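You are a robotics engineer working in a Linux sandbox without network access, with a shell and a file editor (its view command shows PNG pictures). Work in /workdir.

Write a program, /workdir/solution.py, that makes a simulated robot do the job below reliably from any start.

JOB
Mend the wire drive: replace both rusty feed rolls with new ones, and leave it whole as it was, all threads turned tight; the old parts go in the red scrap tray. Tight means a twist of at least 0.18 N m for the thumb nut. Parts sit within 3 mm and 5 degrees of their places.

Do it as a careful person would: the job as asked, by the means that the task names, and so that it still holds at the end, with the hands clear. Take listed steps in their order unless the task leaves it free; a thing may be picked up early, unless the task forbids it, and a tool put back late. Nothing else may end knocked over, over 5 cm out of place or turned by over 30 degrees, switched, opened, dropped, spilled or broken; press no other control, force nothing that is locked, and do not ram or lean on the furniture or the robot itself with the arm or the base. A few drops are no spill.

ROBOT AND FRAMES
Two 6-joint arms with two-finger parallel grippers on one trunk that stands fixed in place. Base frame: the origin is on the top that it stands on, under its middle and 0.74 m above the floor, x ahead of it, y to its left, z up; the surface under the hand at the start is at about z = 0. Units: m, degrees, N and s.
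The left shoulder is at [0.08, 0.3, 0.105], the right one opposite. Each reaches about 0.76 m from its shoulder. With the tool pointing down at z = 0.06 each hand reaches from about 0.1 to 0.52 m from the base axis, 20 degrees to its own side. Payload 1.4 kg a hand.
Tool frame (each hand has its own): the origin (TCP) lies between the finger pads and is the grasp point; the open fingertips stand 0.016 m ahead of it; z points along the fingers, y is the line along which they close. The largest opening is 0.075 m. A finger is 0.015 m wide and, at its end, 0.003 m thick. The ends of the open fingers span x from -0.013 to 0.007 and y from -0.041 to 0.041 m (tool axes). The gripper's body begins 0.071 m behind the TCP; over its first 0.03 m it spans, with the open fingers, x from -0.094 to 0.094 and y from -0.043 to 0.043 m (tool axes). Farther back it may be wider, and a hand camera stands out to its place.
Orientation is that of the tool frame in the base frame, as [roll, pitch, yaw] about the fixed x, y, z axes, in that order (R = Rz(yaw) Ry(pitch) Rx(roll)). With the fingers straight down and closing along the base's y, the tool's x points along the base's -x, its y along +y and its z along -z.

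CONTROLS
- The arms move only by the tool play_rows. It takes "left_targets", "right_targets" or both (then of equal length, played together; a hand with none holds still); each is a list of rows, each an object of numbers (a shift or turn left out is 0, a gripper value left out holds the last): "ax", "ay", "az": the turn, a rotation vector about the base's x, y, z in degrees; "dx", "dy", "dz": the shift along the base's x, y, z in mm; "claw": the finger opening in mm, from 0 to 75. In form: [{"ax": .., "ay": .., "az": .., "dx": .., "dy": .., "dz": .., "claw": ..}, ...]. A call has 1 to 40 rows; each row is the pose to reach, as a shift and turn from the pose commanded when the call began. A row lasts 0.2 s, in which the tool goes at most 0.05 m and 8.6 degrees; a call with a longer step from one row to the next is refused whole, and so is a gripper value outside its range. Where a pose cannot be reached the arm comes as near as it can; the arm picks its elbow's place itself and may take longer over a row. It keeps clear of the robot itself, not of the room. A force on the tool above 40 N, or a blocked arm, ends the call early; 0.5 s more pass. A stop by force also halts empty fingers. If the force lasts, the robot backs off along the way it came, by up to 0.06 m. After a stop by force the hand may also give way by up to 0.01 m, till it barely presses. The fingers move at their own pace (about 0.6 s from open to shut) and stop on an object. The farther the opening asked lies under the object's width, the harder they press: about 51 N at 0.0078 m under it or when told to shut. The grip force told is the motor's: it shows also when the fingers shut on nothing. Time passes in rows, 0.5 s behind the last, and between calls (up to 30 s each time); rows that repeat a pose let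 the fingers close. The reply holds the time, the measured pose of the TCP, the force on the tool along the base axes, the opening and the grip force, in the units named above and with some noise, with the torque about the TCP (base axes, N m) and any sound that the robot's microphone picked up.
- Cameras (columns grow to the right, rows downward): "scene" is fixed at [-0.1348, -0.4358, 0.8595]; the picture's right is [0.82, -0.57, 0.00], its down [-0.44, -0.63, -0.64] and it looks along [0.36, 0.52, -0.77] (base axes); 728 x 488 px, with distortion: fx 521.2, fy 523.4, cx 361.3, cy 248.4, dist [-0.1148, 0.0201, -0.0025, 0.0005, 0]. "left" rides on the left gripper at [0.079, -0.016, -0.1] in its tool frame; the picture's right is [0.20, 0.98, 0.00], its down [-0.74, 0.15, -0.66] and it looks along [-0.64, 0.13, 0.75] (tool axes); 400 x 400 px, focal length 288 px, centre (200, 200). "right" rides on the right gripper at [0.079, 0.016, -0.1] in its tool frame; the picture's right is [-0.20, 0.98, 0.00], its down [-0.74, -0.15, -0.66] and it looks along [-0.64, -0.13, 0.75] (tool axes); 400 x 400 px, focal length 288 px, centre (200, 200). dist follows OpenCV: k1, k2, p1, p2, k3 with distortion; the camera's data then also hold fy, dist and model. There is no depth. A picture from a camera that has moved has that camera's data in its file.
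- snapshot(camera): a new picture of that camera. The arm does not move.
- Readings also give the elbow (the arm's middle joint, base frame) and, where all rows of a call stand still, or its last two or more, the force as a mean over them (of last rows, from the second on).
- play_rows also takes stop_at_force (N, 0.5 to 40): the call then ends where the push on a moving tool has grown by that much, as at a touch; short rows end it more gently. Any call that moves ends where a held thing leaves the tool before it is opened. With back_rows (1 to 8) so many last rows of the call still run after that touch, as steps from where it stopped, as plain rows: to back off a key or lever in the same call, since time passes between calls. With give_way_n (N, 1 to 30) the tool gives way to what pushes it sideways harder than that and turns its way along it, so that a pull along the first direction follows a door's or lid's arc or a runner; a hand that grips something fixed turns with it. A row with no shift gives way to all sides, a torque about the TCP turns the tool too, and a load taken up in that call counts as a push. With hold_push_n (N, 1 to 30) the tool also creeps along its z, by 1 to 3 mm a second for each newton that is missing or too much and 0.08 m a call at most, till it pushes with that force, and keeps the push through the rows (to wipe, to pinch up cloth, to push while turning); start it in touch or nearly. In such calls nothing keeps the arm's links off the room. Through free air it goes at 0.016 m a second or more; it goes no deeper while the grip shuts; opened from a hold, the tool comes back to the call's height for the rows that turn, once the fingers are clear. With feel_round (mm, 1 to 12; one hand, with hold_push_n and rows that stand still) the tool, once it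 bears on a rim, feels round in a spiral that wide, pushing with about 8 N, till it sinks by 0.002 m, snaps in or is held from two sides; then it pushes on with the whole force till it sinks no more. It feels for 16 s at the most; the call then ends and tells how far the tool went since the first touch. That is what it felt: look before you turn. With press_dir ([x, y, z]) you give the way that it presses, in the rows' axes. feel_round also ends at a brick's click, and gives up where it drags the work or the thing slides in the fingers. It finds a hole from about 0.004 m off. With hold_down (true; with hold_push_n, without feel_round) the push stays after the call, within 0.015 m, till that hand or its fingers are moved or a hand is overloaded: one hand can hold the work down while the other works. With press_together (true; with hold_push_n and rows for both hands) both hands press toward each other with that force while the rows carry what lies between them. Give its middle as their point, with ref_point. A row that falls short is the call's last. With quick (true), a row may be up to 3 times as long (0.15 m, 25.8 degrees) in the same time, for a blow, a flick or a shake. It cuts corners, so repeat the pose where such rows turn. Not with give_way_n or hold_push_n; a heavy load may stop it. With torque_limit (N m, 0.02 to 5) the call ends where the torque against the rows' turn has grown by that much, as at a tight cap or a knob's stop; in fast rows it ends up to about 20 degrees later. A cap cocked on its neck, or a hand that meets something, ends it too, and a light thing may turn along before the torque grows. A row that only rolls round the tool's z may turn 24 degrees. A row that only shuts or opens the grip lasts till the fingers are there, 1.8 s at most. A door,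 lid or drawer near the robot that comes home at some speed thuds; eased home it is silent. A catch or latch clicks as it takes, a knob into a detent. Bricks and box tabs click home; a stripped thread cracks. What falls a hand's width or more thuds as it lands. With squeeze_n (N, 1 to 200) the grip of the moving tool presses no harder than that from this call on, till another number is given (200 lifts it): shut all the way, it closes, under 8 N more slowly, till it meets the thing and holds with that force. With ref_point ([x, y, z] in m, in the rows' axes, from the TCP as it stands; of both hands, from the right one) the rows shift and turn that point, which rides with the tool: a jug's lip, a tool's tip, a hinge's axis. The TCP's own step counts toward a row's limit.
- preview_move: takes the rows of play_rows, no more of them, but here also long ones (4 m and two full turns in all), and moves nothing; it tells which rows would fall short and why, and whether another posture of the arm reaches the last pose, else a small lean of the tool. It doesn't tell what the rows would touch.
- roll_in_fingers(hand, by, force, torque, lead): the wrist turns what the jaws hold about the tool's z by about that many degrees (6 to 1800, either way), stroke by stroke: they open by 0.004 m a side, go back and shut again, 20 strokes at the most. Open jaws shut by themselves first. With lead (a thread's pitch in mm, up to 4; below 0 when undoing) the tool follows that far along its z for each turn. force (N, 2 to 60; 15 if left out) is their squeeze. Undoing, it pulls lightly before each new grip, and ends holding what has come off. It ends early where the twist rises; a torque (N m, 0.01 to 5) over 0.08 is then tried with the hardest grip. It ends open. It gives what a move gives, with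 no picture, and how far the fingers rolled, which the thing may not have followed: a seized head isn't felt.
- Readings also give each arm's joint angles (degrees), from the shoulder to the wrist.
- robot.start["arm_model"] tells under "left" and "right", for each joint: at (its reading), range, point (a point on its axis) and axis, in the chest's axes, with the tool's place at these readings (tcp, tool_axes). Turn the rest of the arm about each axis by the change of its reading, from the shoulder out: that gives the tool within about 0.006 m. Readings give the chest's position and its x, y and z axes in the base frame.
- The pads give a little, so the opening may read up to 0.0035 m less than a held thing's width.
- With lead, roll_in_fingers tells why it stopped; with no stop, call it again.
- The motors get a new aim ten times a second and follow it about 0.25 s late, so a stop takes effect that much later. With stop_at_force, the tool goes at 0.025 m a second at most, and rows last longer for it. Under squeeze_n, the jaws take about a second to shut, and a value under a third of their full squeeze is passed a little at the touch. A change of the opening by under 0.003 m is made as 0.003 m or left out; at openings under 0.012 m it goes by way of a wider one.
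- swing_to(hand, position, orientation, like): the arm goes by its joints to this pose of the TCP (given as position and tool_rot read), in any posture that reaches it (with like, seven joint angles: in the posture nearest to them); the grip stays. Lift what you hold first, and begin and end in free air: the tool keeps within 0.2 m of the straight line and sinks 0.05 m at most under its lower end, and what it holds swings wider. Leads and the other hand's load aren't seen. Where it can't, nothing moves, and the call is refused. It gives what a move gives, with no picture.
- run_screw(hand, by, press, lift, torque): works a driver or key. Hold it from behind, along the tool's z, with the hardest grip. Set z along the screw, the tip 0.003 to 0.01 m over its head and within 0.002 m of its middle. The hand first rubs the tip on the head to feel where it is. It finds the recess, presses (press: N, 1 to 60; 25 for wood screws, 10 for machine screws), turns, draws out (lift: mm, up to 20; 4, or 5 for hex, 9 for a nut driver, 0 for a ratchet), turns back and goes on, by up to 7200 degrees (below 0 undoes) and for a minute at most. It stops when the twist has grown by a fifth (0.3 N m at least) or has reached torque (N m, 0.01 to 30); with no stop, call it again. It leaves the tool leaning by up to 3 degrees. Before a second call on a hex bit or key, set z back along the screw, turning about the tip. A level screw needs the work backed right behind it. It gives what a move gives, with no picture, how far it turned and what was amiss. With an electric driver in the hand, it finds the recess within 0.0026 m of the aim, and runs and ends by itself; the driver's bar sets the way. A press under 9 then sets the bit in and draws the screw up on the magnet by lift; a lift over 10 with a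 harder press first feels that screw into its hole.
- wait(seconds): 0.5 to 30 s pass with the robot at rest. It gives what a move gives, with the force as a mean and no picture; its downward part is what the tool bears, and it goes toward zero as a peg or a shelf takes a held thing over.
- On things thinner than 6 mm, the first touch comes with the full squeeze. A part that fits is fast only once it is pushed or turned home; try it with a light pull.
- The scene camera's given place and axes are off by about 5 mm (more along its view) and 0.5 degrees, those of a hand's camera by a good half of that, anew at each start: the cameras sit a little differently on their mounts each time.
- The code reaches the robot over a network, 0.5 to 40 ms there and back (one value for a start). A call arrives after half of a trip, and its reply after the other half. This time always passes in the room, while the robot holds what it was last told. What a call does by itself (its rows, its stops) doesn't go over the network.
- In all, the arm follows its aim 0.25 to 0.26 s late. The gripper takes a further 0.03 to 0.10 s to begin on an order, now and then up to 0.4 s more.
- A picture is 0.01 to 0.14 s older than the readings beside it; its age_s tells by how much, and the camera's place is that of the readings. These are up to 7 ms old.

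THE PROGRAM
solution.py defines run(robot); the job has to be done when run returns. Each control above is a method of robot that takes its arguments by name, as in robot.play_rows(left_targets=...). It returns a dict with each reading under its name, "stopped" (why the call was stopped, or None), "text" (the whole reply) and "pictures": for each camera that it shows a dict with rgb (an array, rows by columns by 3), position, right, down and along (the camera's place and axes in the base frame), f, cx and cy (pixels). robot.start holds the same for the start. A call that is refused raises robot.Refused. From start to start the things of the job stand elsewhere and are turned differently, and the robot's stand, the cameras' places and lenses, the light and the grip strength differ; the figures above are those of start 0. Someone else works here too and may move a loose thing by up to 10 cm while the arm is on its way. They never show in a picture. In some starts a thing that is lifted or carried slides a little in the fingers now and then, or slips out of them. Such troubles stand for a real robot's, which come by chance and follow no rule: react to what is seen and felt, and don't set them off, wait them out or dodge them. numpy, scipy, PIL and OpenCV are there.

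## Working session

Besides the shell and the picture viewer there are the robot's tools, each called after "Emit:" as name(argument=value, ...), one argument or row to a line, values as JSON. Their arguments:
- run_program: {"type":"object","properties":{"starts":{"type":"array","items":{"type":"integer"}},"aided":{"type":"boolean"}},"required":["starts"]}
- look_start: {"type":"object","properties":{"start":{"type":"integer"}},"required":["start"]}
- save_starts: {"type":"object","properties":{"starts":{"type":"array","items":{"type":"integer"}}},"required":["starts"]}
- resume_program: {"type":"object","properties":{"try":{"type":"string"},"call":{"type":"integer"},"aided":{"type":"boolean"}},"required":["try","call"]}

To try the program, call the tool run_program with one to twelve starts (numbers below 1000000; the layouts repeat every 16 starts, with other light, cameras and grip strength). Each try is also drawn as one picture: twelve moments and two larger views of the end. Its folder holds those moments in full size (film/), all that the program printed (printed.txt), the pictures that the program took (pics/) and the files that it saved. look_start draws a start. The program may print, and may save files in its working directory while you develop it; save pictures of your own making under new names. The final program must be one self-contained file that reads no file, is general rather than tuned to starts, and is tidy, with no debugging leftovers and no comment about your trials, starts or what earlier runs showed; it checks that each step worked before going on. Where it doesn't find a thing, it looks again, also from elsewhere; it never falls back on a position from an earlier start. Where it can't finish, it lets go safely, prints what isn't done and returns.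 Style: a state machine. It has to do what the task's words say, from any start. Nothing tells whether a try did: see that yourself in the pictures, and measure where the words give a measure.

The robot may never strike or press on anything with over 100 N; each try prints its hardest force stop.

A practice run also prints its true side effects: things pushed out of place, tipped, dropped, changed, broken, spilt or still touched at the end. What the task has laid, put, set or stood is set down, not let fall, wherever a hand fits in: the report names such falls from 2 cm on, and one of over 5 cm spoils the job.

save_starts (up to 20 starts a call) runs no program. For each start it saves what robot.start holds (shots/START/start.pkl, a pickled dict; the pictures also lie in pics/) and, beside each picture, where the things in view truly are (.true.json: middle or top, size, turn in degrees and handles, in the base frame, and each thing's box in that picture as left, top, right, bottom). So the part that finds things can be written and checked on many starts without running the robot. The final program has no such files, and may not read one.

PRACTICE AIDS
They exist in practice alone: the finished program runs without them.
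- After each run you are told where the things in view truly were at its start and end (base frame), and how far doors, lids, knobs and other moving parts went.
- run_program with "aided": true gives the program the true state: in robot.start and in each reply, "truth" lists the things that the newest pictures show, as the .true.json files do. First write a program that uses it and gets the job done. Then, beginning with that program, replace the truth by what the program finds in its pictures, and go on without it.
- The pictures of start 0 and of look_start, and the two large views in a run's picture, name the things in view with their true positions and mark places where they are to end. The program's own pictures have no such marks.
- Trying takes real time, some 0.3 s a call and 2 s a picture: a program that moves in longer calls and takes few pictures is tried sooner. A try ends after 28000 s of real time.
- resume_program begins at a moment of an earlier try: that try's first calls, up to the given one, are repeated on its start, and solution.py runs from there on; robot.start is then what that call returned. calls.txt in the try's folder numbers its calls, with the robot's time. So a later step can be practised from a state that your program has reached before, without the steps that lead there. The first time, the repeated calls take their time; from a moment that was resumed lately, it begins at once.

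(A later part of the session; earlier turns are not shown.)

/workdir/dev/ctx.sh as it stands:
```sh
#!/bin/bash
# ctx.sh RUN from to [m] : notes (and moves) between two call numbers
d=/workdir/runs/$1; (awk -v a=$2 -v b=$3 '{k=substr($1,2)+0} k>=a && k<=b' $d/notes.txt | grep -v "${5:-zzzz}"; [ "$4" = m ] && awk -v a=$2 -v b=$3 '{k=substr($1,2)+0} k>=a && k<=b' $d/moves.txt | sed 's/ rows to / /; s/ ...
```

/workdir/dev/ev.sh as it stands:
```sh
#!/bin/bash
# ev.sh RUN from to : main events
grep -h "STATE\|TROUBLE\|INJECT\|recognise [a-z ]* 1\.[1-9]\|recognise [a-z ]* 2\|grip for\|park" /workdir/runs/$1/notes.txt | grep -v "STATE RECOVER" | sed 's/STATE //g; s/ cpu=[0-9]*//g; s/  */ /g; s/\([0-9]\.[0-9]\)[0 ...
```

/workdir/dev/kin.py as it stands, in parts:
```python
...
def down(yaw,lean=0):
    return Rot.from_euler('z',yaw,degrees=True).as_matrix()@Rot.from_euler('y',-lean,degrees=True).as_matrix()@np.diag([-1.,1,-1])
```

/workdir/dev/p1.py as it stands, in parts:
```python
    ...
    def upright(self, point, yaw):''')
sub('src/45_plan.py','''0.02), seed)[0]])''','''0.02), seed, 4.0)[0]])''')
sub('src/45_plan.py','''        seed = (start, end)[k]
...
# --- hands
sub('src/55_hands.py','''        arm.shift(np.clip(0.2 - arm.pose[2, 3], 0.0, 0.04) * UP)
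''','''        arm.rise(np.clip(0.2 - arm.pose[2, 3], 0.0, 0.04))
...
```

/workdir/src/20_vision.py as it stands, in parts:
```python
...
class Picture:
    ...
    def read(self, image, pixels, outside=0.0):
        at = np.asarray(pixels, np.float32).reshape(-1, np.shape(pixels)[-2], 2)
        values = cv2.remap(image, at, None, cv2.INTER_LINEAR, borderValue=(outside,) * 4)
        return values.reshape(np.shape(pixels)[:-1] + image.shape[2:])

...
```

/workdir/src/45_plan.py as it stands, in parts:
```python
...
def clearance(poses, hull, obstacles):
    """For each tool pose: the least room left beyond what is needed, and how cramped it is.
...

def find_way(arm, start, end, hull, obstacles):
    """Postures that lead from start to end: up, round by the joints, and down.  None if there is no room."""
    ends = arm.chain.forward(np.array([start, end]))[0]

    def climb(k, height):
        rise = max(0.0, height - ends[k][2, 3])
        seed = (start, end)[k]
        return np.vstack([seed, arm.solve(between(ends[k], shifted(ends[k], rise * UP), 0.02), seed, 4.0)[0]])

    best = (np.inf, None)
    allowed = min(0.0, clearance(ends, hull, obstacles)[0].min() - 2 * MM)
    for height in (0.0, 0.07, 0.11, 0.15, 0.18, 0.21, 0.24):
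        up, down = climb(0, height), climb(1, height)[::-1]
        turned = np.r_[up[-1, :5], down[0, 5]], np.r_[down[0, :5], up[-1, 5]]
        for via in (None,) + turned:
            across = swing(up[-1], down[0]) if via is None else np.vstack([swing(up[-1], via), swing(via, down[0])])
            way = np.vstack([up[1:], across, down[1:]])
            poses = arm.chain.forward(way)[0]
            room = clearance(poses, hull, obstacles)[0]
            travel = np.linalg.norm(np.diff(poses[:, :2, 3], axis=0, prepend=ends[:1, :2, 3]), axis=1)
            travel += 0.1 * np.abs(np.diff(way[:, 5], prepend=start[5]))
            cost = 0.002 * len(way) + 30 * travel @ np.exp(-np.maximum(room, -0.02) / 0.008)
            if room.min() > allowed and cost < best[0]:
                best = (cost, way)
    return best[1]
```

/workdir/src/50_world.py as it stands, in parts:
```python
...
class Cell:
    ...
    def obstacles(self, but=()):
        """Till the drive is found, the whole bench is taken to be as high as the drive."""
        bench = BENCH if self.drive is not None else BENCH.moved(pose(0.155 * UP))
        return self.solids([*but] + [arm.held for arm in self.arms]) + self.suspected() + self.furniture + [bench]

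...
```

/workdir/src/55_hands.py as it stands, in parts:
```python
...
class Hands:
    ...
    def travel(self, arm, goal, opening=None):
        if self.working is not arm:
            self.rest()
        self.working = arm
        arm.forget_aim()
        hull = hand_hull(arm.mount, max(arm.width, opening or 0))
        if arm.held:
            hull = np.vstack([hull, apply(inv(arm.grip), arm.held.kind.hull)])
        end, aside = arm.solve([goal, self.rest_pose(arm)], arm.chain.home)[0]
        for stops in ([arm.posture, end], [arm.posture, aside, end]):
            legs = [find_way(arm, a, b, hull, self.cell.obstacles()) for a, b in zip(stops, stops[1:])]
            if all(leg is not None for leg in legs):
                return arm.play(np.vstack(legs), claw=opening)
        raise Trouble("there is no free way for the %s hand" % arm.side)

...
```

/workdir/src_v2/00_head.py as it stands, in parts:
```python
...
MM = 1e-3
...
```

```bash
cd /workdir; cat src/00_head.py; cat src/15_parts.py; cat dev/final.py dev/mk.sh
```

```text
"""Replace the two feed rolls of the wire drive.

The program is a state machine (see Job at the end).  The hand cameras are the
measuring instruments: solid models of the drive and of its parts are fitted to
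the edges in their pictures, which gives the true pose of the hand beside the
drive and of whatever the hand is about to take or already holds.
"""
import enum
import itertools
import re

import cv2
import numpy as np
from scipy import ndimage
from scipy.spatial.transform import Rotation

MM = 1e-3
UP = np.array([0.0, 0.0, 1.0])


# ---------------------------------------------------------------------------
# Poses (4 x 4 matrices)
# ---------------------------------------------------------------------------

def pose(position=(0, 0, 0), axes=None):
    T = np.eye(4)
    T[:3, 3] = position
    if axes is not None:
        T[:3, :3] = axes
    return T


def inv(T):
    return pose(-T[:3, :3].T @ T[:3, 3], T[:3, :3].T)


def apply(T, points):
    return np.asarray(points) @ T[:3, :3].T + T[:3, 3]


def apply_all(poses, points):
    return points @ poses[:, :3, :3].transpose(0, 2, 1) + poses[:, None, :3, 3]


def turn(rotvec):
    return Rotation.from_rotvec(rotvec).as_matrix()


def turn_z(degrees):
    return turn(np.radians(degrees) * UP)


def rotvec(axes):
    return Rotation.from_matrix(axes).as_rotvec()


def small(v):
    """The pose of a shift v[:3] and a turn v[3:]."""
    return pose(v[:3], turn(v[3:]))


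def unsmall(T):
    return np.r_[T[:3, 3], rotvec(T[:3, :3])]


def shifted(T, shift):
    return pose(T[:3, 3] + shift, T[:3, :3])


def turned_about(T, point, axes):
    return pose(point + axes @ (T[:3, 3] - point), axes @ T[:3, :3])


def unit(v):
    return v / np.maximum(np.linalg.norm(v, axis=-1, keepdims=True), 1e-12)


def turn_between(a, b):
    """The shortest turn that takes direction a to direction b."""
    axis = np.cross(a, b)
    return turn(unit(axis) * np.arctan2(np.linalg.norm(axis), a @ b))


def angle_between(a, b):
    return np.degrees(np.arctan2(np.linalg.norm(np.cross(a, b)), a @ b))


def tilt_of(T):
    return angle_between(T[:3, 2], UP)


def heading(v):
    return np.degrees(np.arctan2(v[1], v[0]))


def wrap(degrees, period=360.0):
    return (degrees + period / 2) % period - period / 2


def flat(v):
    return np.array([v[0], v[1], 0.0])


def gap(a, b):
    """The level distance between two points."""
    return float(np.hypot(a[0] - b[0], a[1] - b[1]))


# ---------------------------------------------------------------------------
# The parts (mm).  The drive's frame lies on the bench under the middle of the
# guard, with x toward the motor.  A loose part's frame lies in its underside.
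# ---------------------------------------------------------------------------

SHAFT_X, SHAFT_Y = 16.0, 33.0
GUARD_SEAT, ROLL_SEAT, NUT_SEAT = 78.0, 90.0, 102.0
HUB_TOP, STUD_TOP, PIN_TOP, PIN_Y = 100.0, 109.0, 102.0, 78.0
SLEEVE = 15.0
SLACK = 14 * MM


def drive_body():
    solids = [box(37.4, 0, 149.3, 189.7, 68.8, 76.2, STEEL, 0.5),
              box(36.1, 0, 9.3, 7.4, 78, 97, YELLOW),
              disc(-3.2, 0, 16.2, 78, 86.1, BLACK, 0.5),
              box(34.7, 0, 114.6, 149.4, 0, 0.1, GREEN, 0.3),
              box(32, 0, 104.6, 104.6, 0, 68.8, GREEN, 0),
              rod((125, 0, 35), ALONG_X, 28, 110, BLACK, 0)]
    for s in (1, -1):
        x, y = SHAFT_X, s * SHAFT_Y
        solids += [disc(0, s * 78.4, 3.9, 78, 101, STEEL, 0.3),
                   box(36.2, s * 83.2, 17.1, 17.5, 78, 102.4, STEEL, 0.3),
                   rod((36.2, s * 83.3, 93.6), ALONG_Y, 3.6, 40.6, YELLOW),
                   disc(x, y, 22.9, 78, 89, BLACK, 0.5),
                   disc(x, y, 15, 89, 89.6, STEEL),
                   disc(x, y, 10.8, 89.6, 99.6, STEEL, 0.5),
                   disc(x, y, 3.2, 99.6, 108, STEEL, 0.3),
                   box(84.2, s * 32.9, 62.5, 16, 79.7, 88, BLACK, yaw=s * 60),
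                   disc(72.2, s * 12.1, 4.8, 88, 92.7, STEEL),
                   disc(90.2, s * 43.3, 14.9, 88.6, 101.8, STEEL),
                   disc(90.2, s * 43.3, 4.8, 101.8, 102.7, BLACK)]
    return solids


def guard_body():
    solids = [box(0, 0, 72.2, 176.5, 46.2, 46.5, YELLOW), box(0, 0, 14.5, 49, 46.5, 64.7, YELLOW, 0.3)]
    return solids + [disc(0, s * PIN_Y, SLEEVE / 2, 0, 46.2, YELLOW) for s in (1, -1)]


def tray_body():
    walls = [box(s * 53.5, 0, 3, 150, 0, 30, RED) for s in (1, -1)]
    return walls + [box(0, s * 73.5, 110, 3, 0, 30, RED) for s in (1, -1)] + [box(0, 0, 104, 144, 0, 4, RED, 0.01)]


def on_shafts(height):
    return [pose(np.array([SHAFT_X, s * SHAFT_Y, height]) * MM) for s in (1, -1)]


class Kind:
    """A kind of thing: its solids, its seats on the drive, and how it is gripped.

    top is the height of its coloured face, entry the height over its seat at
    which it meets its pin, tips_at that of the fingertips over its underside.
    patch bounds its area in a picture, in squares of its radius; plain is the
    least share of its edges that a picture must show.
    """

    def __init__(self, name, solids, colour, top, seats=(), entry=0.0, width=0.0, tips_at=0.0,
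                 yaws=range(0, 360, 10), leans=(-25, -15, 0, 10, 20, 30, 40), patch=(0.25, 6), plain=0.55):
        self.name, self.solids, self.colour, self.seats = name, solids, colour, seats
        self.top, self.entry, self.width, self.tips_at = top * MM, entry * MM, width * MM, tips_at * MM
        self.yaws, self.leans, self.patch, self.plain = yaws, leans, patch, plain
        self.opening = self.width + SLACK
        self.hull = np.vstack([s.outline(np.zeros(3), 0.012)[0] for s in solids if s.material != BLUE])
        self.height = self.hull[:, 2].max()
        self.middle = self.height / 2 * UP
        self.radius = np.linalg.norm(self.hull[:, :2], axis=1).max()
        top = self.hull[self.hull[:, 2] > self.top - 0.5 * MM]
        self.outline = np.vstack([top[::2] * [1, 1, 0], top[::4] * [0.5, 0.5, 0], np.zeros(3)])


DRIVE = drive_body()
GUARD = Kind("guard", guard_body(), YELLOW, 46.5, [pose(GUARD_SEAT * MM * UP)], PIN_TOP - GUARD_SEAT,
             width=50, tips_at=50, yaws=(0,), leans=(20, 30), patch=(0.15, 3))
OLD_ROLL = Kind("rusty roll", [disc(0, 0, 20, 0, 12, RUST, bore=11.2)], RUST, 12,
                on_shafts(ROLL_SEAT), HUB_TOP - ROLL_SEAT, width=40, tips_at=2.5, plain=0.43)
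NEW_ROLL = Kind("new roll", [disc(0, 0, 20, 0, 12, STEEL, 0.5, bore=11.2), disc(0, 0, 18, -0.05, 12.05, BLUE, bore=13)],
                BLUE, 12, on_shafts(ROLL_SEAT), HUB_TOP - ROLL_SEAT, width=40, tips_at=2.5)
NUT = Kind("thumb nut", [disc(0, 0, 14.4, 0, 14.4, BLACK)], BLACK, 14.4,
           on_shafts(NUT_SEAT), STUD_TOP - NUT_SEAT, width=29, tips_at=3.5, patch=(1.5, 9))
TRAY = Kind("scrap tray", tray_body(), RED, 18)
BOARD = Kind("peg board", [box(0, 0, 70, 150, 0, 12, WOOD)] + [disc(0, s * 37, 8, 12, 20, WOOD, 0.01) for s in (1, -1)],
             WOOD, 12)
PARTS = (GUARD, NUT, OLD_ROLL, NEW_ROLL)
MAST = [disc(0, 0, 48, 0, 100, BLACK), box(-90, 0, 200, 60, 0, 600, BLACK)]
BENCH = box(300, 0, 2000, 2000, -200, 0, GREY)


def on_bench(point):
    """Whether a point lies on the part of the bench where the hands can work."""
    return -0.02 < point[0] < 0.58 and abs(point[1]) < 0.65


"""Builds the clean solution.py"""
import glob,re,ast
text=''.join(open(f).read() for f in sorted(glob.glob('/workdir/src/[0-9]*.py')))
text='\n'.join(l for l in text.split('\n') if not l.endswith('# DBG')).rstrip('\n')+'\n'
text=re.sub(r'\n{4,}','\n\n\n',text)
ast.parse(text)
assert not re.search(r'\b(note|keep|checkpoint|against_truth|mmdeg|nut_truth)\(|FITS|truth',text)
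open('/workdir/solution.py','w').write(text)
print(len(text.split('\n')),'lines; longest',max(map(len,text.split('\n'))))
#!/bin/bash
cd /workdir; cat src/[0-9]*.py dev/dbg.py ${1:+dev/$1.py} > solution.py; python3 -c "import ast;ast.parse(open('/workdir/solution.py').read())"
```

```bash
cd /workdir; cat dev/ed.py; cp -r src src_v3; python3 - <<'E'
import re
def sub(f,a,b):
    t=open(f).read(); assert t.count(a)==1,(f,a,t.count(a)); open(f,'w').write(t.replace(a,b))
sub('src/45_plan.py','def find_way(arm, start, end, hull, obstacles):\n    """Postures that lead from start to end: up, round by the joints, and down.  None if there is no room."""',
 'def find_way(arm, start, end, hull, obstacles, give):\n    """Postures that lead from start to end: up, round by the joints, and down.  None if there is no room.\n\n    The way may use up as much as give of the room that is kept to spare.\n    """')
sub('src/45_plan.py','clearance(ends, hull, obstacles)[0].min() - 2 * MM)\n','clearance(ends, hull, obstacles)[0].min() - 2 * MM) - give\n')
sub('src/55_hands.py','''        for stops in ([arm.posture, end], [arm.posture, aside, end]):
            legs = [find_way(arm, a, b, hull, self.cell.obstacles()) for a, b in zip(stops, stops[1:])]
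''','''        for give, stops in itertools.product((0.0, 3 * MM), ([arm.posture, end], [arm.posture, aside, end])):
            legs = [find_way(arm, a, b, hull, self.cell.obstacles(), give) for a, b in zip(stops, stops[1:])]
''')
E
grep -n "find_way" -r src dev/*.py | cut -c1-150; dev/mk.sh
```

```text
def sub(p,a,b,n=1):
    p='/workdir/'+p; s=open(p).read(); assert a in s,(p,a); open(p,'w').write(s.replace(a,b) if n==0 else s.replace(a,b,n))
def between(p,a,b,new):
    p='/workdir/'+p; s=open(p).read(); i=s.index(a); j=s.index(b,i+1) if b else len(s); open(p,'w').write(s[:i]+new+s[j:])
src/55_hands.py:37:            legs = [find_way(arm, a, b, hull, self.cell.obstacles(), give) for a, b in zip(stops, stops[1:])]
src/45_plan.py:49:def find_way(arm, start, end, hull, obstacles, give):
```

Emit:
run_program(
  starts=[115,116,117,118,119,120,121,122,123,125,126,127],
)

```text
start 115: the program ran to its end; ended at 1277 s after 809 calls; force stops 0; side effects: none; picture: runs/029_start115/film.png
truly, at the start (base frame, m): new feed roll middle [0.427, -0.239, 0.006], turned 134.0 degrees; new feed roll middle [0.227, -0.132, 0.006], turned -162.0 degrees; roll guard middle [0.288, 0.0, 0.111], turned -90.0 degrees; scrap top [0.37, 0.3, 0.004], turned -90.0 degrees; red scrap tray middle [0.37, 0.3, 0.015], turned -90.0 degrees; peg board middle [0.3, -0.27, 0.01], turned -90.0 degrees; leaflet middle [0.628, 0.013, 0.133], turned -105.0 degrees
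truly, at the end (base frame, m): roll guard middle [0.288, 0.0, 0.111], turned -90.0 degrees; rusty feed roll middle [0.37, 0.33, 0.01], turned 70.0 degrees; rusty feed roll middle [0.364, 0.274, 0.01], turned -73.0 degrees; scrap top [0.37, 0.3, 0.004], turned -90.0 degrees; red scrap tray middle [0.37, 0.3, 0.015], turned -90.0 degrees; peg board middle [0.3, -0.27, 0.01], turned -90.0 degrees
SCRAP_ROLL: stopped in row 6 (left hand): the held thing left the tool; the commanded pose is now the measured one
SCRAP_ROLL: the fingers did not get the rusty roll
done: rusty rolls in the tray, 2 of 2
done: new rolls on their shafts, 2 of 2
done: thumb nuts tight, 2 of 2
done: guard clicked home, 1 of 1

start 116: the program ran to its end; ended at 947 s after 641 calls; force stops 0; side effects: none; picture: runs/029_start116/film.png
truly, at the start (base frame, m): new feed roll middle [0.213, -0.101, 0.006], turned 35.0 degrees; new feed roll middle [0.172, -0.007, 0.006], turned 85.0 degrees; roll guard middle [0.238, 0.05, 0.111], turned -90.0 degrees; rusty feed roll middle [0.254, 0.083, 0.096], turned -90.0 degrees; rusty feed roll middle [0.254, 0.017, 0.096], turned -90.0 degrees; scrap top [0.32, 0.35, 0.004], turned -90.0 degrees; red scrap tray middle [0.32, 0.35, 0.015], turned -90.0 degrees; peg board middle [0.25, -0.22, 0.01], turned -90.0 degrees; leaflet middle [0.55, -0.02, 0.133], turned -99.0 degrees
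truly, at the end (base frame, m): new feed roll middle [0.254, 0.017, 0.096], turned 41.0 degrees; new feed roll middle [0.254, 0.083, 0.096], turned -29.0 degrees; roll guard middle [0.238, 0.05, 0.111], turned -90.0 degrees; rusty feed roll middle [0.32, 0.38, 0.01], turned 50.0 degrees; rusty feed roll middle [0.319, 0.321, 0.01], turned 31.0 degrees; scrap top [0.32, 0.35, 0.004], turned -90.0 degrees; red scrap tray middle [0.32, 0.35, 0.015], turned -90.0 degrees; peg board middle [0.25, -0.22, 0.01], turned -90.0 degrees
done: rusty rolls in the tray, 2 of 2
done: new rolls on their shafts, 2 of 2
done: thumb nuts tight, 2 of 2
done: guard clicked home, 1 of 1

start 117: the program ran to its end; ended at 1091 s after 695 calls; force stops 0; side effects: none; picture: runs/029_start117/film.png
truly, at the start (base frame, m): new feed roll middle [0.274, -0.376, 0.006], turned -124.0 degrees; new feed roll middle [0.457, -0.363, 0.014], turned -132.0 degrees; roll guard middle [0.288, -0.1, 0.111], turned -90.0 degrees; scrap top [0.37, 0.2, 0.004], turned -90.0 degrees; peg board middle [0.409, -0.344, 0.01], turned -83.0 degrees; red scrap tray middle [0.37, 0.2, 0.015], turned -90.0 degrees; leaflet middle [0.609, 0.008, 0.133], turned -72.0 degrees
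truly, at the end (base frame, m): roll guard middle [0.288, -0.1, 0.111], turned -90.0 degrees; rusty feed roll middle [0.37, 0.231, 0.01], turned -70.0 degrees; rusty feed roll middle [0.374, 0.167, 0.01], turned -68.0 degrees; scrap top [0.37, 0.2, 0.004], turned -90.0 degrees; peg board middle [0.409, -0.344, 0.01], turned -83.0 degrees; red scrap tray middle [0.37, 0.2, 0.015], turned -90.0 degrees
done: rusty rolls in the tray, 2 of 2
done: new rolls on their shafts, 2 of 2
done: thumb nuts tight, 2 of 2
done: guard clicked home, 1 of 1

start 118: the program ran to its end; ended at 956 s after 621 calls; force stops 0; side effects: none; picture: runs/029_start118/film.png
truly, at the start (base frame, m): new feed roll middle [0.21, -0.126, 0.006], turned -48.0 degrees; new feed roll middle [0.46, -0.191, 0.006], turned -32.0 degrees; roll guard middle [0.288, -0.1, 0.111], turned -90.0 degrees; scrap top [0.37, 0.2, 0.004], turned -90.0 degrees; red scrap tray middle [0.37, 0.2, 0.015], turned -90.0 degrees; peg board middle [0.3, -0.37, 0.01], turned -90.0 degrees; leaflet middle [0.671, -0.204, 0.133], turned -86.0 degrees
truly, at the end (base frame, m): roll guard middle [0.288, -0.1, 0.111], turned -90.0 degrees; rusty feed roll middle [0.369, 0.23, 0.01], turned -70.0 degrees; rusty feed roll middle [0.374, 0.166, 0.01], turned -68.0 degrees; scrap top [0.37, 0.2, 0.004], turned -90.0 degrees; peg board middle [0.299, -0.378, 0.01], turned -90.0 degrees; red scrap tray middle [0.37, 0.2, 0.015], turned -90.0 degrees
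done: rusty rolls in the tray, 2 of 2
done: new rolls on their shafts, 2 of 2
done: thumb nuts tight, 2 of 2
done: guard clicked home, 1 of 1

start 119: the program ran to its end; ended at 1132 s after 729 calls; force stops 0; side effects: none; picture: runs/029_start119/film.png
truly, at the start (base frame, m): new feed roll middle [0.236, -0.023, 0.006], turned 72.0 degrees; new feed roll middle [0.114, -0.113, 0.006], turned 166.0 degrees; roll guard middle [0.288, 0.1, 0.111], turned -90.0 degrees; scrap top [0.37, 0.4, 0.004], turned -90.0 degrees; red scrap tray middle [0.37, 0.4, 0.015], turned -90.0 degrees; peg board middle [0.3, -0.17, 0.01], turned -90.0 degrees; leaflet middle [0.622, 0.18, 0.133], turned -76.0 degrees
truly, at the end (base frame, m): roll guard middle [0.288, 0.1, 0.111], turned -90.0 degrees; rusty feed roll middle [0.369, 0.372, 0.01], turned 30.0 degrees; rusty feed roll middle [0.37, 0.429, 0.01], turned 65.0 degrees; scrap top [0.37, 0.4, 0.004], turned -90.0 degrees; red scrap tray middle [0.37, 0.4, 0.015], turned -90.0 degrees; peg board middle [0.3, -0.17, 0.01], turned -90.0 degrees
GUARD_OFF: stopped in row 6 (left hand): the held thing left the tool; the commanded pose is now the measured one
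ROLL_ON: the new roll is not where it was
NUT_ON: the thumb nut is not where it was
done: rusty rolls in the tray, 2 of 2
done: new rolls on their shafts, 2 of 2
done: thumb nuts tight, 2 of 2
done: guard clicked home, 1 of 1

start 120: the program ran to its end; ended at 1058 s after 663 calls; force stops 0; side effects: none; picture: runs/029_start120/film.png
truly, at the start (base frame, m): new feed roll middle [0.297, -0.144, 0.006], turned -52.0 degrees; new feed roll middle [0.086, -0.119, 0.006], turned 172.0 degrees; roll guard middle [0.188, 0.0, 0.111], turned -90.0 degrees; rusty feed roll middle [0.204, 0.033, 0.096], turned -90.0 degrees; rusty feed roll middle [0.204, -0.033, 0.096], turned -90.0 degrees; red scrap tray middle [0.27, 0.3, 0.015], turned -90.0 degrees; peg board middle [0.2, -0.27, 0.01], turned -90.0 degrees; leaflet middle [0.552, 0.015, 0.133], turned -94.0 degrees
truly, at the end (base frame, m): new feed roll middle [0.204, 0.033, 0.096], turned -97.0 degrees; new feed roll middle [0.204, -0.033, 0.096], turned -150.0 degrees; roll guard middle [0.188, 0.0, 0.111], turned -90.0 degrees; rusty feed roll middle [0.27, 0.331, 0.01], turned -50.0 degrees; rusty feed roll middle [0.27, 0.271, 0.01], turned 34.0 degrees; scrap top [0.27, 0.3, 0.004], turned -90.0 degrees; red scrap tray middle [0.27, 0.3, 0.015], turned -90.0 degrees; peg board middle [0.2, -0.27, 0.01], turned -90.0 degrees
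done: rusty rolls in the tray, 2 of 2
done: new rolls on their shafts, 2 of 2
done: thumb nuts tight, 2 of 2
done: guard clicked home, 1 of 1

start 121: the program ran to its end; ended at 1050 s after 711 calls; force stops 0; side effects: none; picture: runs/029_start121/film.png
truly, at the start (base frame, m): new feed roll middle [0.363, -0.272, 0.006], turned 119.0 degrees; new feed roll middle [0.242, -0.208, 0.018], turned 42.0 degrees; roll guard middle [0.288, -0.05, 0.111], turned -90.0 degrees; rusty feed roll middle [0.304, -0.017, 0.096], turned -90.0 degrees; rusty feed roll middle [0.304, -0.083, 0.096], turned -90.0 degrees; scrap top [0.37, 0.25, 0.004], turned -90.0 degrees; red scrap tray middle [0.37, 0.25, 0.015], turned -90.0 degrees; peg board middle [0.189, -0.23, 0.01], turned -124.0 degrees; leaflet middle [0.642, -0.156, 0.133], turned -87.0 degrees
truly, at the end (base frame, m): new feed roll middle [0.304, -0.083, 0.096], turned -168.0 degrees; new feed roll middle [0.304, -0.017, 0.096], turned -4.0 degrees; roll guard middle [0.288, -0.05, 0.111], turned -90.0 degrees; rusty feed roll middle [0.371, 0.281, 0.01], turned -55.0 degrees; rusty feed roll middle [0.367, 0.221, 0.01], turned -76.0 degrees; scrap top [0.37, 0.25, 0.004], turned -90.0 degrees; red scrap tray middle [0.37, 0.25, 0.015], turned -90.0 degrees; peg board middle [0.184, -0.235, 0.01], turned -125.0 degrees
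done: rusty rolls in the tray, 2 of 2
done: new rolls on their shafts, 2 of 2
done: thumb nuts tight, 2 of 2
done: guard clicked home, 1 of 1

start 122: the program ran to its end; ended at 976 s after 667 calls; force stops 0; side effects: none; picture: runs/029_start122/film.png
truly, at the start (base frame, m): new feed roll middle [0.183, -0.173, 0.006], turned -104.0 degrees; new feed roll middle [0.427, -0.313, 0.006], turned 27.0 degrees; roll guard middle [0.288, -0.1, 0.111], turned -90.0 degrees; scrap top [0.37, 0.2, 0.004], turned -90.0 degrees; red scrap tray middle [0.37, 0.2, 0.015], turned -90.0 degrees; peg board middle [0.3, -0.37, 0.01], turned -90.0 degrees; leaflet middle [0.617, -0.047, 0.133], turned -93.0 degrees
truly, at the end (base frame, m): roll guard middle [0.288, -0.1, 0.111], turned -90.0 degrees; rusty feed roll middle [0.378, 0.235, 0.01], turned 39.0 degrees; rusty feed roll middle [0.368, 0.166, 0.01], turned -100.0 degrees; scrap top [0.367, 0.197, 0.004], turned -91.0 degrees; peg board middle [0.3, -0.37, 0.01], turned -90.0 degrees; red scrap tray middle [0.367, 0.197, 0.015], turned -91.0 degrees
SCRAP_ROLL: the scrap tray is not where it was
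done: rusty rolls in the tray, 2 of 2
done: new rolls on their shafts, 2 of 2
done: thumb nuts tight, 2 of 2
done: guard clicked home, 1 of 1

start 123: the program ran to its end; ended at 1177 s after 693 calls; force stops 0; side effects: none; picture: runs/029_start123/film.png
truly, at the start (base frame, m): new feed roll middle [0.114, -0.105, 0.006], turned 7.0 degrees; new feed roll middle [0.336, 0.03, 0.006], turned -165.0 degrees; roll guard middle [0.188, 0.1, 0.111], turned -90.0 degrees; scrap top [0.27, 0.4, 0.004], turned -90.0 degrees; red scrap tray middle [0.27, 0.4, 0.015], turned -90.0 degrees; peg board middle [0.2, -0.17, 0.01], turned -90.0 degrees; leaflet middle [0.54, 0.025, 0.133], turned -82.0 degrees
truly, at the end (base frame, m): roll guard middle [0.188, 0.1, 0.111], turned -90.0 degrees; rusty feed roll middle [0.269, 0.428, 0.01], turned 70.0 degrees; rusty feed roll middle [0.27, 0.37, 0.01], turned 30.0 degrees; scrap top [0.27, 0.4, 0.004], turned -90.0 degrees; red scrap tray middle [0.27, 0.4, 0.015], turned -90.0 degrees; peg board middle [0.2, -0.17, 0.01], turned -90.0 degrees
NUT_ON: the thumb nut is not where it was
done: rusty rolls in the tray, 2 of 2
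done: new rolls on their shafts, 2 of 2
done: thumb nuts tight, 2 of 2
done: guard clicked home, 1 of 1

start 125: the program ran to its end; ended at 982 s after 669 calls; force stops 0; side effects: none; picture: runs/029_start125/film.png
truly, at the start (base frame, m): new feed roll middle [0.357, -0.3, 0.018], turned -49.0 degrees; new feed roll middle [0.393, -0.416, 0.006], turned -117.0 degrees; roll guard middle [0.288, -0.1, 0.111], turned -90.0 degrees; scrap top [0.37, 0.2, 0.004], turned -90.0 degrees; peg board middle [0.322, -0.291, 0.01], turned -130.0 degrees; red scrap tray middle [0.37, 0.2, 0.015], turned -90.0 degrees; leaflet middle [0.629, -0.021, 0.133], turned -88.0 degrees
truly, at the end (base frame, m): roll guard middle [0.288, -0.1, 0.111], turned -90.0 degrees; rusty feed roll middle [0.368, 0.229, 0.01], turned -70.0 degrees; rusty feed roll middle [0.374, 0.166, 0.01], turned -69.0 degrees; scrap top [0.37, 0.2, 0.004], turned -90.0 degrees; peg board middle [0.323, -0.292, 0.01], turned -130.0 degrees; red scrap tray middle [0.37, 0.2, 0.015], turned -90.0 degrees
INSPECT: the scrap is not as it was left
done: rusty rolls in the tray, 2 of 2
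done: new rolls on their shafts, 2 of 2
done: thumb nuts tight, 2 of 2
done: guard clicked home, 1 of 1

start 126: the program ran to its end; ended at 1063 s after 702 calls; force stops 0; side effects: none; picture: runs/029_start126/film.png
truly, at the start (base frame, m): new feed roll middle [0.185, -0.064, 0.006], turned -102.0 degrees; new feed roll middle [0.335, -0.149, 0.006], turned 142.0 degrees; roll guard middle [0.288, 0.0, 0.111], turned -90.0 degrees; rusty feed roll middle [0.304, 0.033, 0.096], turned -90.0 degrees; rusty feed roll middle [0.304, -0.033, 0.096], turned -90.0 degrees; scrap top [0.37, 0.3, 0.004], turned -90.0 degrees; red scrap tray middle [0.37, 0.3, 0.015], turned -90.0 degrees; peg board middle [0.3, -0.27, 0.01], turned -90.0 degrees; leaflet middle [0.622, -0.102, 0.133], turned -83.0 degrees
truly, at the end (base frame, m): new feed roll middle [0.304, 0.033, 0.096], turned -180.0 degrees; new feed roll middle [0.304, -0.033, 0.096], turned 124.0 degrees; roll guard middle [0.288, 0.0, 0.111], turned -90.0 degrees; rusty feed roll middle [0.371, 0.271, 0.01], turned 30.0 degrees; rusty feed roll middle [0.371, 0.328, 0.01], turned 71.0 degrees; scrap top [0.37, 0.3, 0.004], turned -90.0 degrees; red scrap tray middle [0.37, 0.3, 0.015], turned -90.0 degrees; peg board middle [0.3, -0.27, 0.01], turned -90.0 degrees
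done: rusty rolls in the tray, 2 of 2
done: new rolls on their shafts, 2 of 2
done: thumb nuts tight, 2 of 2
done: guard clicked home, 1 of 1

start 127: the program ran to its end; ended at 977 s after 678 calls; force stops 0; side effects: none; picture: runs/029_start127/film.png
truly, at the start (base frame, m): new feed roll middle [0.418, -0.259, 0.006], turned -73.0 degrees; new feed roll middle [0.118, -0.153, 0.006], turned -52.0 degrees; roll guard middle [0.288, 0.0, 0.111], turned -90.0 degrees; scrap top [0.37, 0.3, 0.004], turned -90.0 degrees; red scrap tray middle [0.37, 0.3, 0.015], turned -90.0 degrees; peg board middle [0.3, -0.27, 0.01], turned -90.0 degrees; leaflet middle [0.66, -0.102, 0.133], turned -90.0 degrees
truly, at the end (base frame, m): roll guard middle [0.288, 0.0, 0.111], turned -90.0 degrees; rusty feed roll middle [0.367, 0.333, 0.01], turned -70.0 degrees; rusty feed roll middle [0.369, 0.272, 0.01], turned 18.0 degrees; scrap top [0.37, 0.3, 0.004], turned -90.0 degrees; red scrap tray middle [0.37, 0.3, 0.015], turned -90.0 degrees; peg board middle [0.3, -0.27, 0.01], turned -90.0 degrees
done: rusty rolls in the tray, 2 of 2
done: new rolls on their shafts, 2 of 2
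done: thumb nuts tight, 2 of 2
done: guard clicked home, 1 of 1
```

```bash
cd /workdir; for s in 115 119 122 125; do echo == $s; dev/ev.sh 029_start$s | grep -A7 -B1 TROUBLE | cut -c1-130; done; grep -h "twists" runs/029_start*/notes.txt | awk '{print}' | sed 's/  */ /g' | cut -c1-110 | tail -30
```

```text
== 115
#308 grip for rusty roll 2.7 (left, r10, w10, h-70, 0.04)
#327 TROUBLE SCRAP_ROLL stopped in row 6 (left hand): the held thing left the tool; the commanded pose is now the measured one
#332 FIND_PARTS t=592
#342 recognise rusty roll 1.57 0.91 t27 h-137 at [333.2 -30.7 93.2] tilt 27
#342 SCRAP_ROLL t=621
#342 grip for rusty roll 6.2 (left, r20, w45, h17, 0.04)
#353 TROUBLE SCRAP_ROLL the fingers did not get the rusty roll
#357 FIND_PARTS t=645
#369 recognise rusty roll 1.50 0.93 t27 h-136 at [333.5 -32.9 93.3] tilt 27
#369 SCRAP_ROLL t=688
#369 grip for rusty roll 10.4 (left, r20, w45, h14, 0.04)
#403 ROLL_ON t=743
#403 grip for new roll 4.3 (left, r10, w10, h-90, 0.04)
#444 ROLL_ON t=790
== 119
#37 park guard [180. 480. 0.] -13.0 tilt 0
#38 TROUBLE GUARD_OFF stopped in row 6 (left hand): the held thing left the tool; the commanded pose is now the measured one
#43 FIND_PARTS t=90
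#53 recognise guard 1.79 0.95 t59 h151 at [226.9 126.1 67.6] tilt 59
#53 CLEAR_DRIVE t=112
#53 grip for guard 6.8 (left, r30, w39, h-52, 0.05)
#63 park guard [180. 480. 0.] -13.1 tilt 0
#75 NUT_OFF t=154
#154 park nut [160. 60. 0.] -101.1 tilt 0
--
#342 grip for new roll 4.0 (left, r10, w10, h-93, 0.04)
#345 TROUBLE ROLL_ON the new roll is not where it was
#349 FIND_PARTS t=566
#359 recognise new roll 1.76 0.92 t15 h165 at [ 110.5 -119. -0.2] tilt 15
#359 ROLL_ON t=590
#359 grip for new roll 2.7 (left, r10, w25, h-14, 0.04)
#415 NUT_ON t=656
#415 grip for nut 1.8 (left, r0, w0, h11, 0.029)
#444 TIGHTEN t=696
--
#500 grip for nut 1.6 (left, r0, w0, h-91, 0.029)
#503 TROUBLE NUT_ON the nut is not where it was
#507 FIND_PARTS t=812
#511 NUT_ON t=826
#511 grip for nut inf None
#511 grip for nut 5.1 (right, r30, w30, h-181, 0.029)
#547 park nut [160. -60. 0.] 102.8 tilt 0
#560 grip for nut 1.1 (left, r0, w0, h-87, 0.029)
#594 TIGHTEN t=937
== 122
#265 grip for rusty roll 4.3 (left, r30, w30, h-71, 0.04)
#287 TROUBLE SCRAP_ROLL the scrap tray is not where it was
#291 PUT_ASIDE t=464
#291 park rusty roll [320. 460. 0.] -38.5 tilt 0
#306 SCRAP_ROLL t=481
#306 grip for rusty roll 3.4 (left, r10, w9, h-19, 0.04)
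#332 ROLL_ON t=509
#332 grip for new roll 4.4 (right, r30, w30, h-14, 0.04)
#376 ROLL_ON t=556
== 125
#655 INSPECT t=947
#658 TROUBLE INSPECT the scrap is not as it was left
#662 FIND_PARTS t=960
#666 INSPECT t=971
#669 REPORT t=982
#607 twists [ 0 12 27 31 38 44] friction 0.10
#715 twists [ 0 13 22 34 35 46 51] friction 0.10
#475 twists [ 0 15 44 48] friction 0.11
#574 twists [ 0 10 15 23 30 28 36 45] friction 0.08
#502 twists [ 0 13 24 27 34 57 57] friction 0.11
#605 twists [ 0 -2 30 26 34 50 48] friction 0.11
#457 twists [ 0 11 22 32 42 44] friction 0.12
#549 twists [ 0 1 20 38 37] friction 0.08
#497 twists [ 0 6 30 38 48] friction 0.10
#654 twists [ 0 1 14 36 21 20 30 26 31 42 49] friction 0.11
#489 twists [ 0 12 20 29 48 43] friction 0.10
#582 twists [ 0 10 27 42 40] friction 0.08
#494 twists [ 0 12 22 44 33 32 31 38 28 38 32 46 44] friction 0.12
#607 twists [ 0 0 3 30 35 54 70] friction 0.11
#496 twists [ 0 2 20 31 35 39 48] friction 0.11
#591 twists [ 0 2 24 33 38 44] friction 0.10
#522 twists [ 0 4 17 24 46 40] friction 0.11
#624 twists [ 0 0 24 41 37] friction 0.11
#495 twists [ 0 3 6 27 24 21 21 25 26 37 39] friction 0.11
#586 twists [ 0 3 15 24 26 44 36] friction 0.12
#506 twists [ 0 16 20 21 23 35 22 21 23 35 52 62] friction 0.08
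#622 twists [ 0 0 19 15 26 21 21 31 36 32 56 48] friction 0.09
#496 twists [ 0 4 19 31 50 47] friction 0.09
#598 twists [ 0 5 60 52] friction 0.11
```

View /workdir/runs/029_start119/film.png

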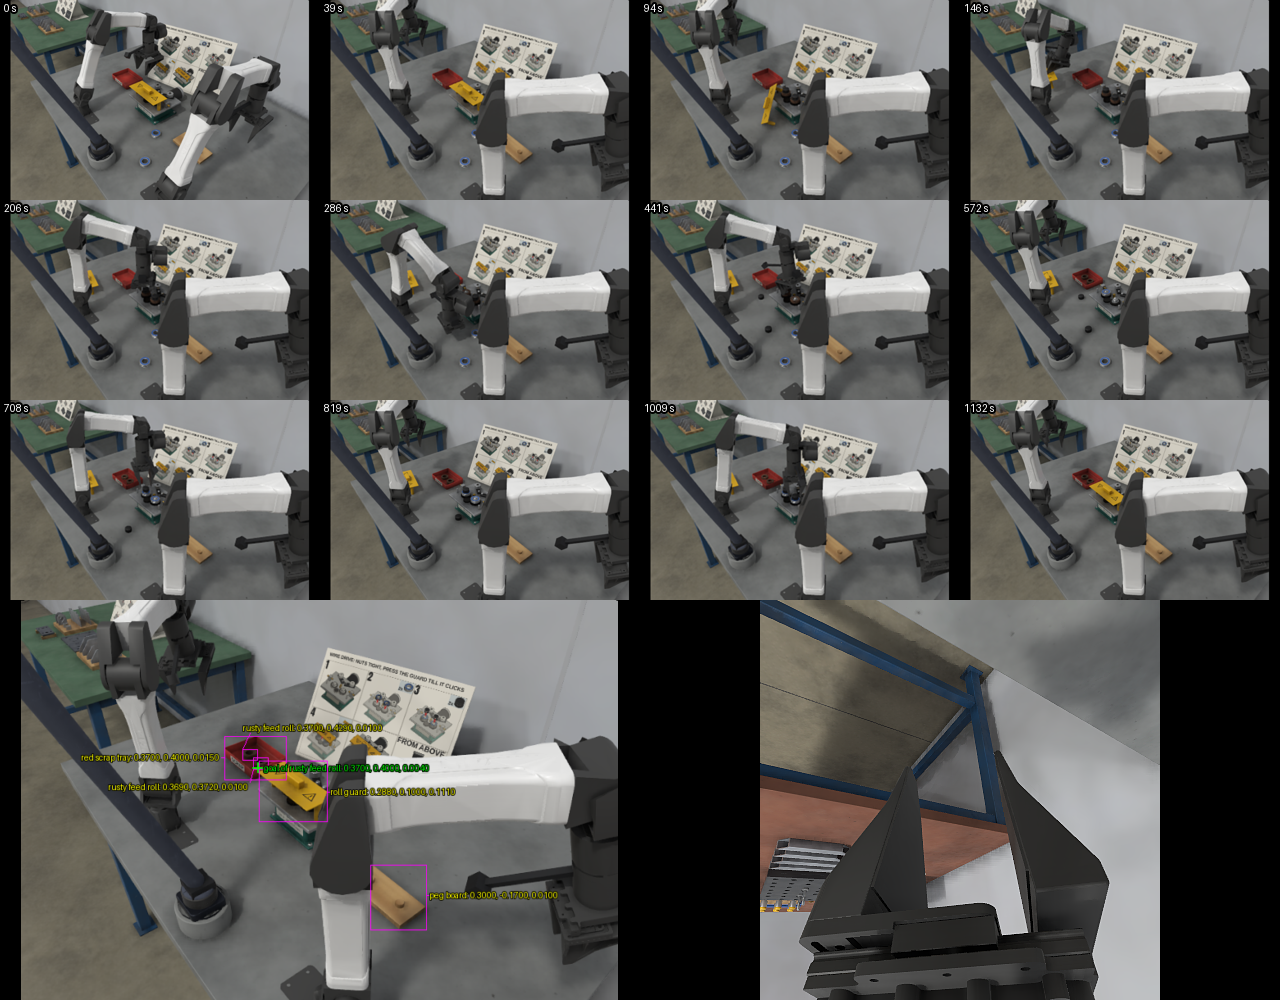

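```bash
cd /workdir; dev/ctx.sh 029_start125 655 668 - | cut -c1-120; echo; dev/ctx.sh 029_start119 340 360 - "drive \|peg b" | cut -c1-120; echo; dev/ctx.sh 029_start119 498 512 - "drive \|peg b" | cut -c1-120; grep -h "locate thumb" runs/029_start119/notes.txt | cut -c1-90 | tail -32 | head -24
```

```text
#655 STATE INSPECT t=947 cpu=99
#658 locate rusty roll 0.78 75 at [357.3 228.1 7.6] tilt 8
#658 locate rusty roll 0.72 60 at [362.5 164.3 6.6] tilt 0
#658 locate scrap tray 0.46 75 at [366.6 200.2 7.5] tilt 8
#658 locate scrap tray 0.72 101 at [359. 199.1 12. ] tilt 1
#658 TROUBLE INSPECT the scrap is not as it was left
#658 STATE RECOVER t=956 cpu=101
#662 locate rusty roll 0.00 0 at [358.3 229.6 5.5] tilt 0
#662 locate rusty roll 0.00 0 at [363.1 165.1 4.2] tilt 0
#662 locate scrap tray 0.79 90 at [358.6 200.4 12.6] tilt 1
#662 locate rusty roll 0.00 0 at [363. 165. 4.2] tilt 0
#662 locate rusty roll 0.00 0 at [358.4 229.6 4.9] tilt 0
#662 STATE FIND_PARTS t=960 cpu=102
#664 search scrap tray [362.1 234.6 18. ] 1 346
#666 locate scrap tray 0.78 104 at [359. 198.8 12.5] tilt 1
#666 locate rusty roll 0.69 28 at [362.2 166. 8.5] tilt 0
#666 locate rusty roll 0.64 51 at [358. 228.7 8.9] tilt 1
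#666 STATE INSPECT t=971 cpu=103
#668 locate rusty roll 0.67 34 at [362.9 166.2 5.6] tilt 0
#668 locate rusty roll 0.64 54 at [359.7 228.1 10. ] tilt 23
#668 locate scrap tray 0.81 85 at [360.2 199.4 12.9] tilt 1

#342 STATE ROLL_ON t=554 cpu=76
#342 grip for new roll 4.04361831744462 ('left', 'rel lean 10', 'world lean 10', 'heading -93', 0.04)
#344 locate new roll 0.01 1 at [136.6 -120.4 4.7] tilt 0
#344 locate new roll 0.82 70 at [112.4 -122.8 7. ] tilt 0
#345 TROUBLE ROLL_ON the new roll is not where it was
#345 STATE RECOVER t=562 cpu=78
#349 STATE FIND_PARTS t=566 cpu=79
#351 search new roll [112.4 -122.8 6. ] 3 337
#359 recognise new roll 1.76 0.92 t15 h165 | 1.74 0.92 t165 h-15 at [110.5 -119. -0.2] tilt 15
#359 STATE ROLL_ON t=590 cpu=84
#359 grip for new roll 2.725351164768534 ('left', 'rel lean 10', 'world lean 25', 'heading -14', 0.04)

#500 STATE NUT_ON t=801 cpu=104
#500 grip for thumb nut 1.6809216733961627 ('left', 'rel lean 0', 'world lean 0', 'heading -91', 0.029)
#502 locate thumb nut 0.03 2 at [164.8 61.2 5.9] tilt 0
#503 TROUBLE NUT_ON the thumb nut is not where it was
#503 STATE RECOVER t=809 cpu=105
#507 locate thumb nut 0.54 10 at [9.3 -59.9 10.9] tilt 0
#507 STATE FIND_PARTS t=812 cpu=105
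#509 search thumb nut [159.3 60.9 7.2] 5 339
#511 locate thumb nut 0.69 32 at [239.9 97. 5. ] tilt 0
#511 STATE NUT_ON t=826 cpu=107
#511 grip for thumb nut inf None
#511 grip for thumb nut 5.171361110011675 ('right', 'rel lean 30', 'world lean 30', 'heading -181', 0.029)
#167 locate thumb nut 0.71 41 at [160.4  60.7   9.3] tilt 0
#174 locate thumb nut 0.85 26 at [159.3  60.8   6.3] tilt 0
#255 locate thumb nut 0.79 46 at [259.7 280.7   6.3] tilt 0
#257 locate thumb nut 0.78 16 at [160.4  60.4   5.4] tilt 0
#266 locate thumb nut 0.80 16 at [160.4  60.3   5. ] tilt 0
#324 locate thumb nut 0.81 18 at [160.6  60.3   4.9] tilt 0
#417 locate thumb nut 0.84 46 at [259.8 281.8   5.7] tilt 0
#421 locate thumb nut 0.83 51 at [259.1 281.1   5.9] tilt 0
#502 locate thumb nut 0.03 2 at [164.8  61.2   5.9] tilt 0
#507 locate thumb nut 0.54 10 at [  9.3 -59.9  10.9] tilt 0
#511 locate thumb nut 0.69 32 at [239.9  97.    5. ] tilt 0
#515 locate thumb nut 0.71 28 at [239.  101.4   6. ] tilt 0
#520 locate thumb nut 0.69 30 at [237.  101.7   1.2] tilt 0
#524 locate thumb nut 0.65 29 at [235.5 102.3   0.5] tilt 0
#527 locate thumb nut 0.62 30 at [236.  101.9   4. ] tilt 0
#534 locate thumb nut 0.60 30 at [238.6 100.9   5.2] tilt 0
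#539 locate thumb nut 0.68 31 at [237.6 101.2   2.7] tilt 0
#560 locate thumb nut 0.74 34 at [158.9 -60.5  10.6] tilt 0
#563 locate thumb nut 0.71 39 at [157.8 -59.6   8.3] tilt 0
#568 locate thumb nut 0.75 47 at [157.5 -60.2   8.4] tilt 0
```

```bash
cd /workdir; dev/ev.sh 029_start123 | grep -A8 -B1 TROUBLE | cut -c1-130; grep -h "locate thumb" runs/029_start123/notes.txt | cut -c1-90 | tail -22;  grep -h "locate new" runs/029_start119/notes.txt | cut -c1-90 | head -20
```

```text
#525 grip for nut 1.8 (left, r0, w0, h-5, 0.029)
#528 TROUBLE NUT_ON the nut is not where it was
#532 FIND_PARTS t=937
#542 recognise nut 1.34 0.61 t2 h-88 | 1.22 0.61 t178 h92 at [174.5 282.3 5.8] tilt 2
#542 NUT_ON t=953
#542 grip for nut 3.1 (left, r0, w2, h40, 0.029)
#570 TIGHTEN t=997
#627 GUARD_ON t=1097
#627 grip for guard 1.0 (left, r20, w20, h89, 0.05)
#671 PRESS_GUARD t=1144
#188 locate thumb nut 0.83 48 at [259.8 280.5   6.4] tilt 0
#275 locate thumb nut 0.81 46 at [119.5 460.5   8. ] tilt 0
#435 locate thumb nut 0.80 43 at [119.2 462.2   7. ] tilt 0
#439 locate thumb nut 0.80 49 at [119.4 461.8   7.4] tilt 0
#469 locate thumb nut 0.84 17 at [263.7 279.7   7.5] tilt 0
#473 locate thumb nut 0.70 13 at [264.  280.3   6.8] tilt 0
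#527 locate thumb nut 0.84 47 at [244.2 282.    5.1] tilt 0
#544 locate thumb nut 0.77 41 at [177.4 283.    5.5] tilt 0
#548 locate thumb nut 0.75 44 at [177.3 283.    5.5] tilt 0
#7 locate new roll 0.56 8 at [241.1 -21.9   3.1] tilt 0
#9 locate new roll 0.84 46 at [246.8 -27.5   1. ] tilt 0
#13 locate new roll 0.83 22 at [243.5 -28.6   2.4] tilt 0
#13 locate new roll 0.81 12 at [ 123.2 -117.     6.6] tilt 0
#49 locate new roll 0.07 1 at [245.2 -32.    4.5] tilt 0
#53 locate new roll 0.77 21 at [240.  -34.1   3.4] tilt 0
#55 locate new roll 0.82 39 at [240.1 -35.1   1.9] tilt 0
#58 locate new roll 0.82 41 at [241.3 -36.    2. ] tilt 0
#82 locate new roll 0.09 4 at [ 143.5 -127.6    6.9] tilt 0
#84 locate new roll 0.09 4 at [ 143.5 -125.8    5.4] tilt 0
#156 locate new roll 0.82 25 at [238.5 -37.9   1.2] tilt 0
#156 locate new roll 0.12 6 at [ 142.4 -121.9    6.3] tilt 0
#167 locate new roll 0.20 2 at [ 125.7 -122.5    9.1] tilt 0
#169 locate new roll 0.11 5 at [ 140.4 -123.9    5. ] tilt 0
#174 locate new roll 0.11 5 at [ 140.7 -123.     4.4] tilt 0
#257 locate new roll 0.83 19 at [235.9 -36.5   0.4] tilt 0
#257 locate new roll 0.00 0 at [ 135.4 -121.     6. ] tilt 0
#261 locate new roll 0.83 24 at [236.1 -36.7   0.5] tilt 0
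#266 locate new roll 0.82 25 at [236.1 -36.    0.8] tilt 0
#266 locate new roll 0.00 0 at [ 134.7 -122.8    7.7] tilt 0
```

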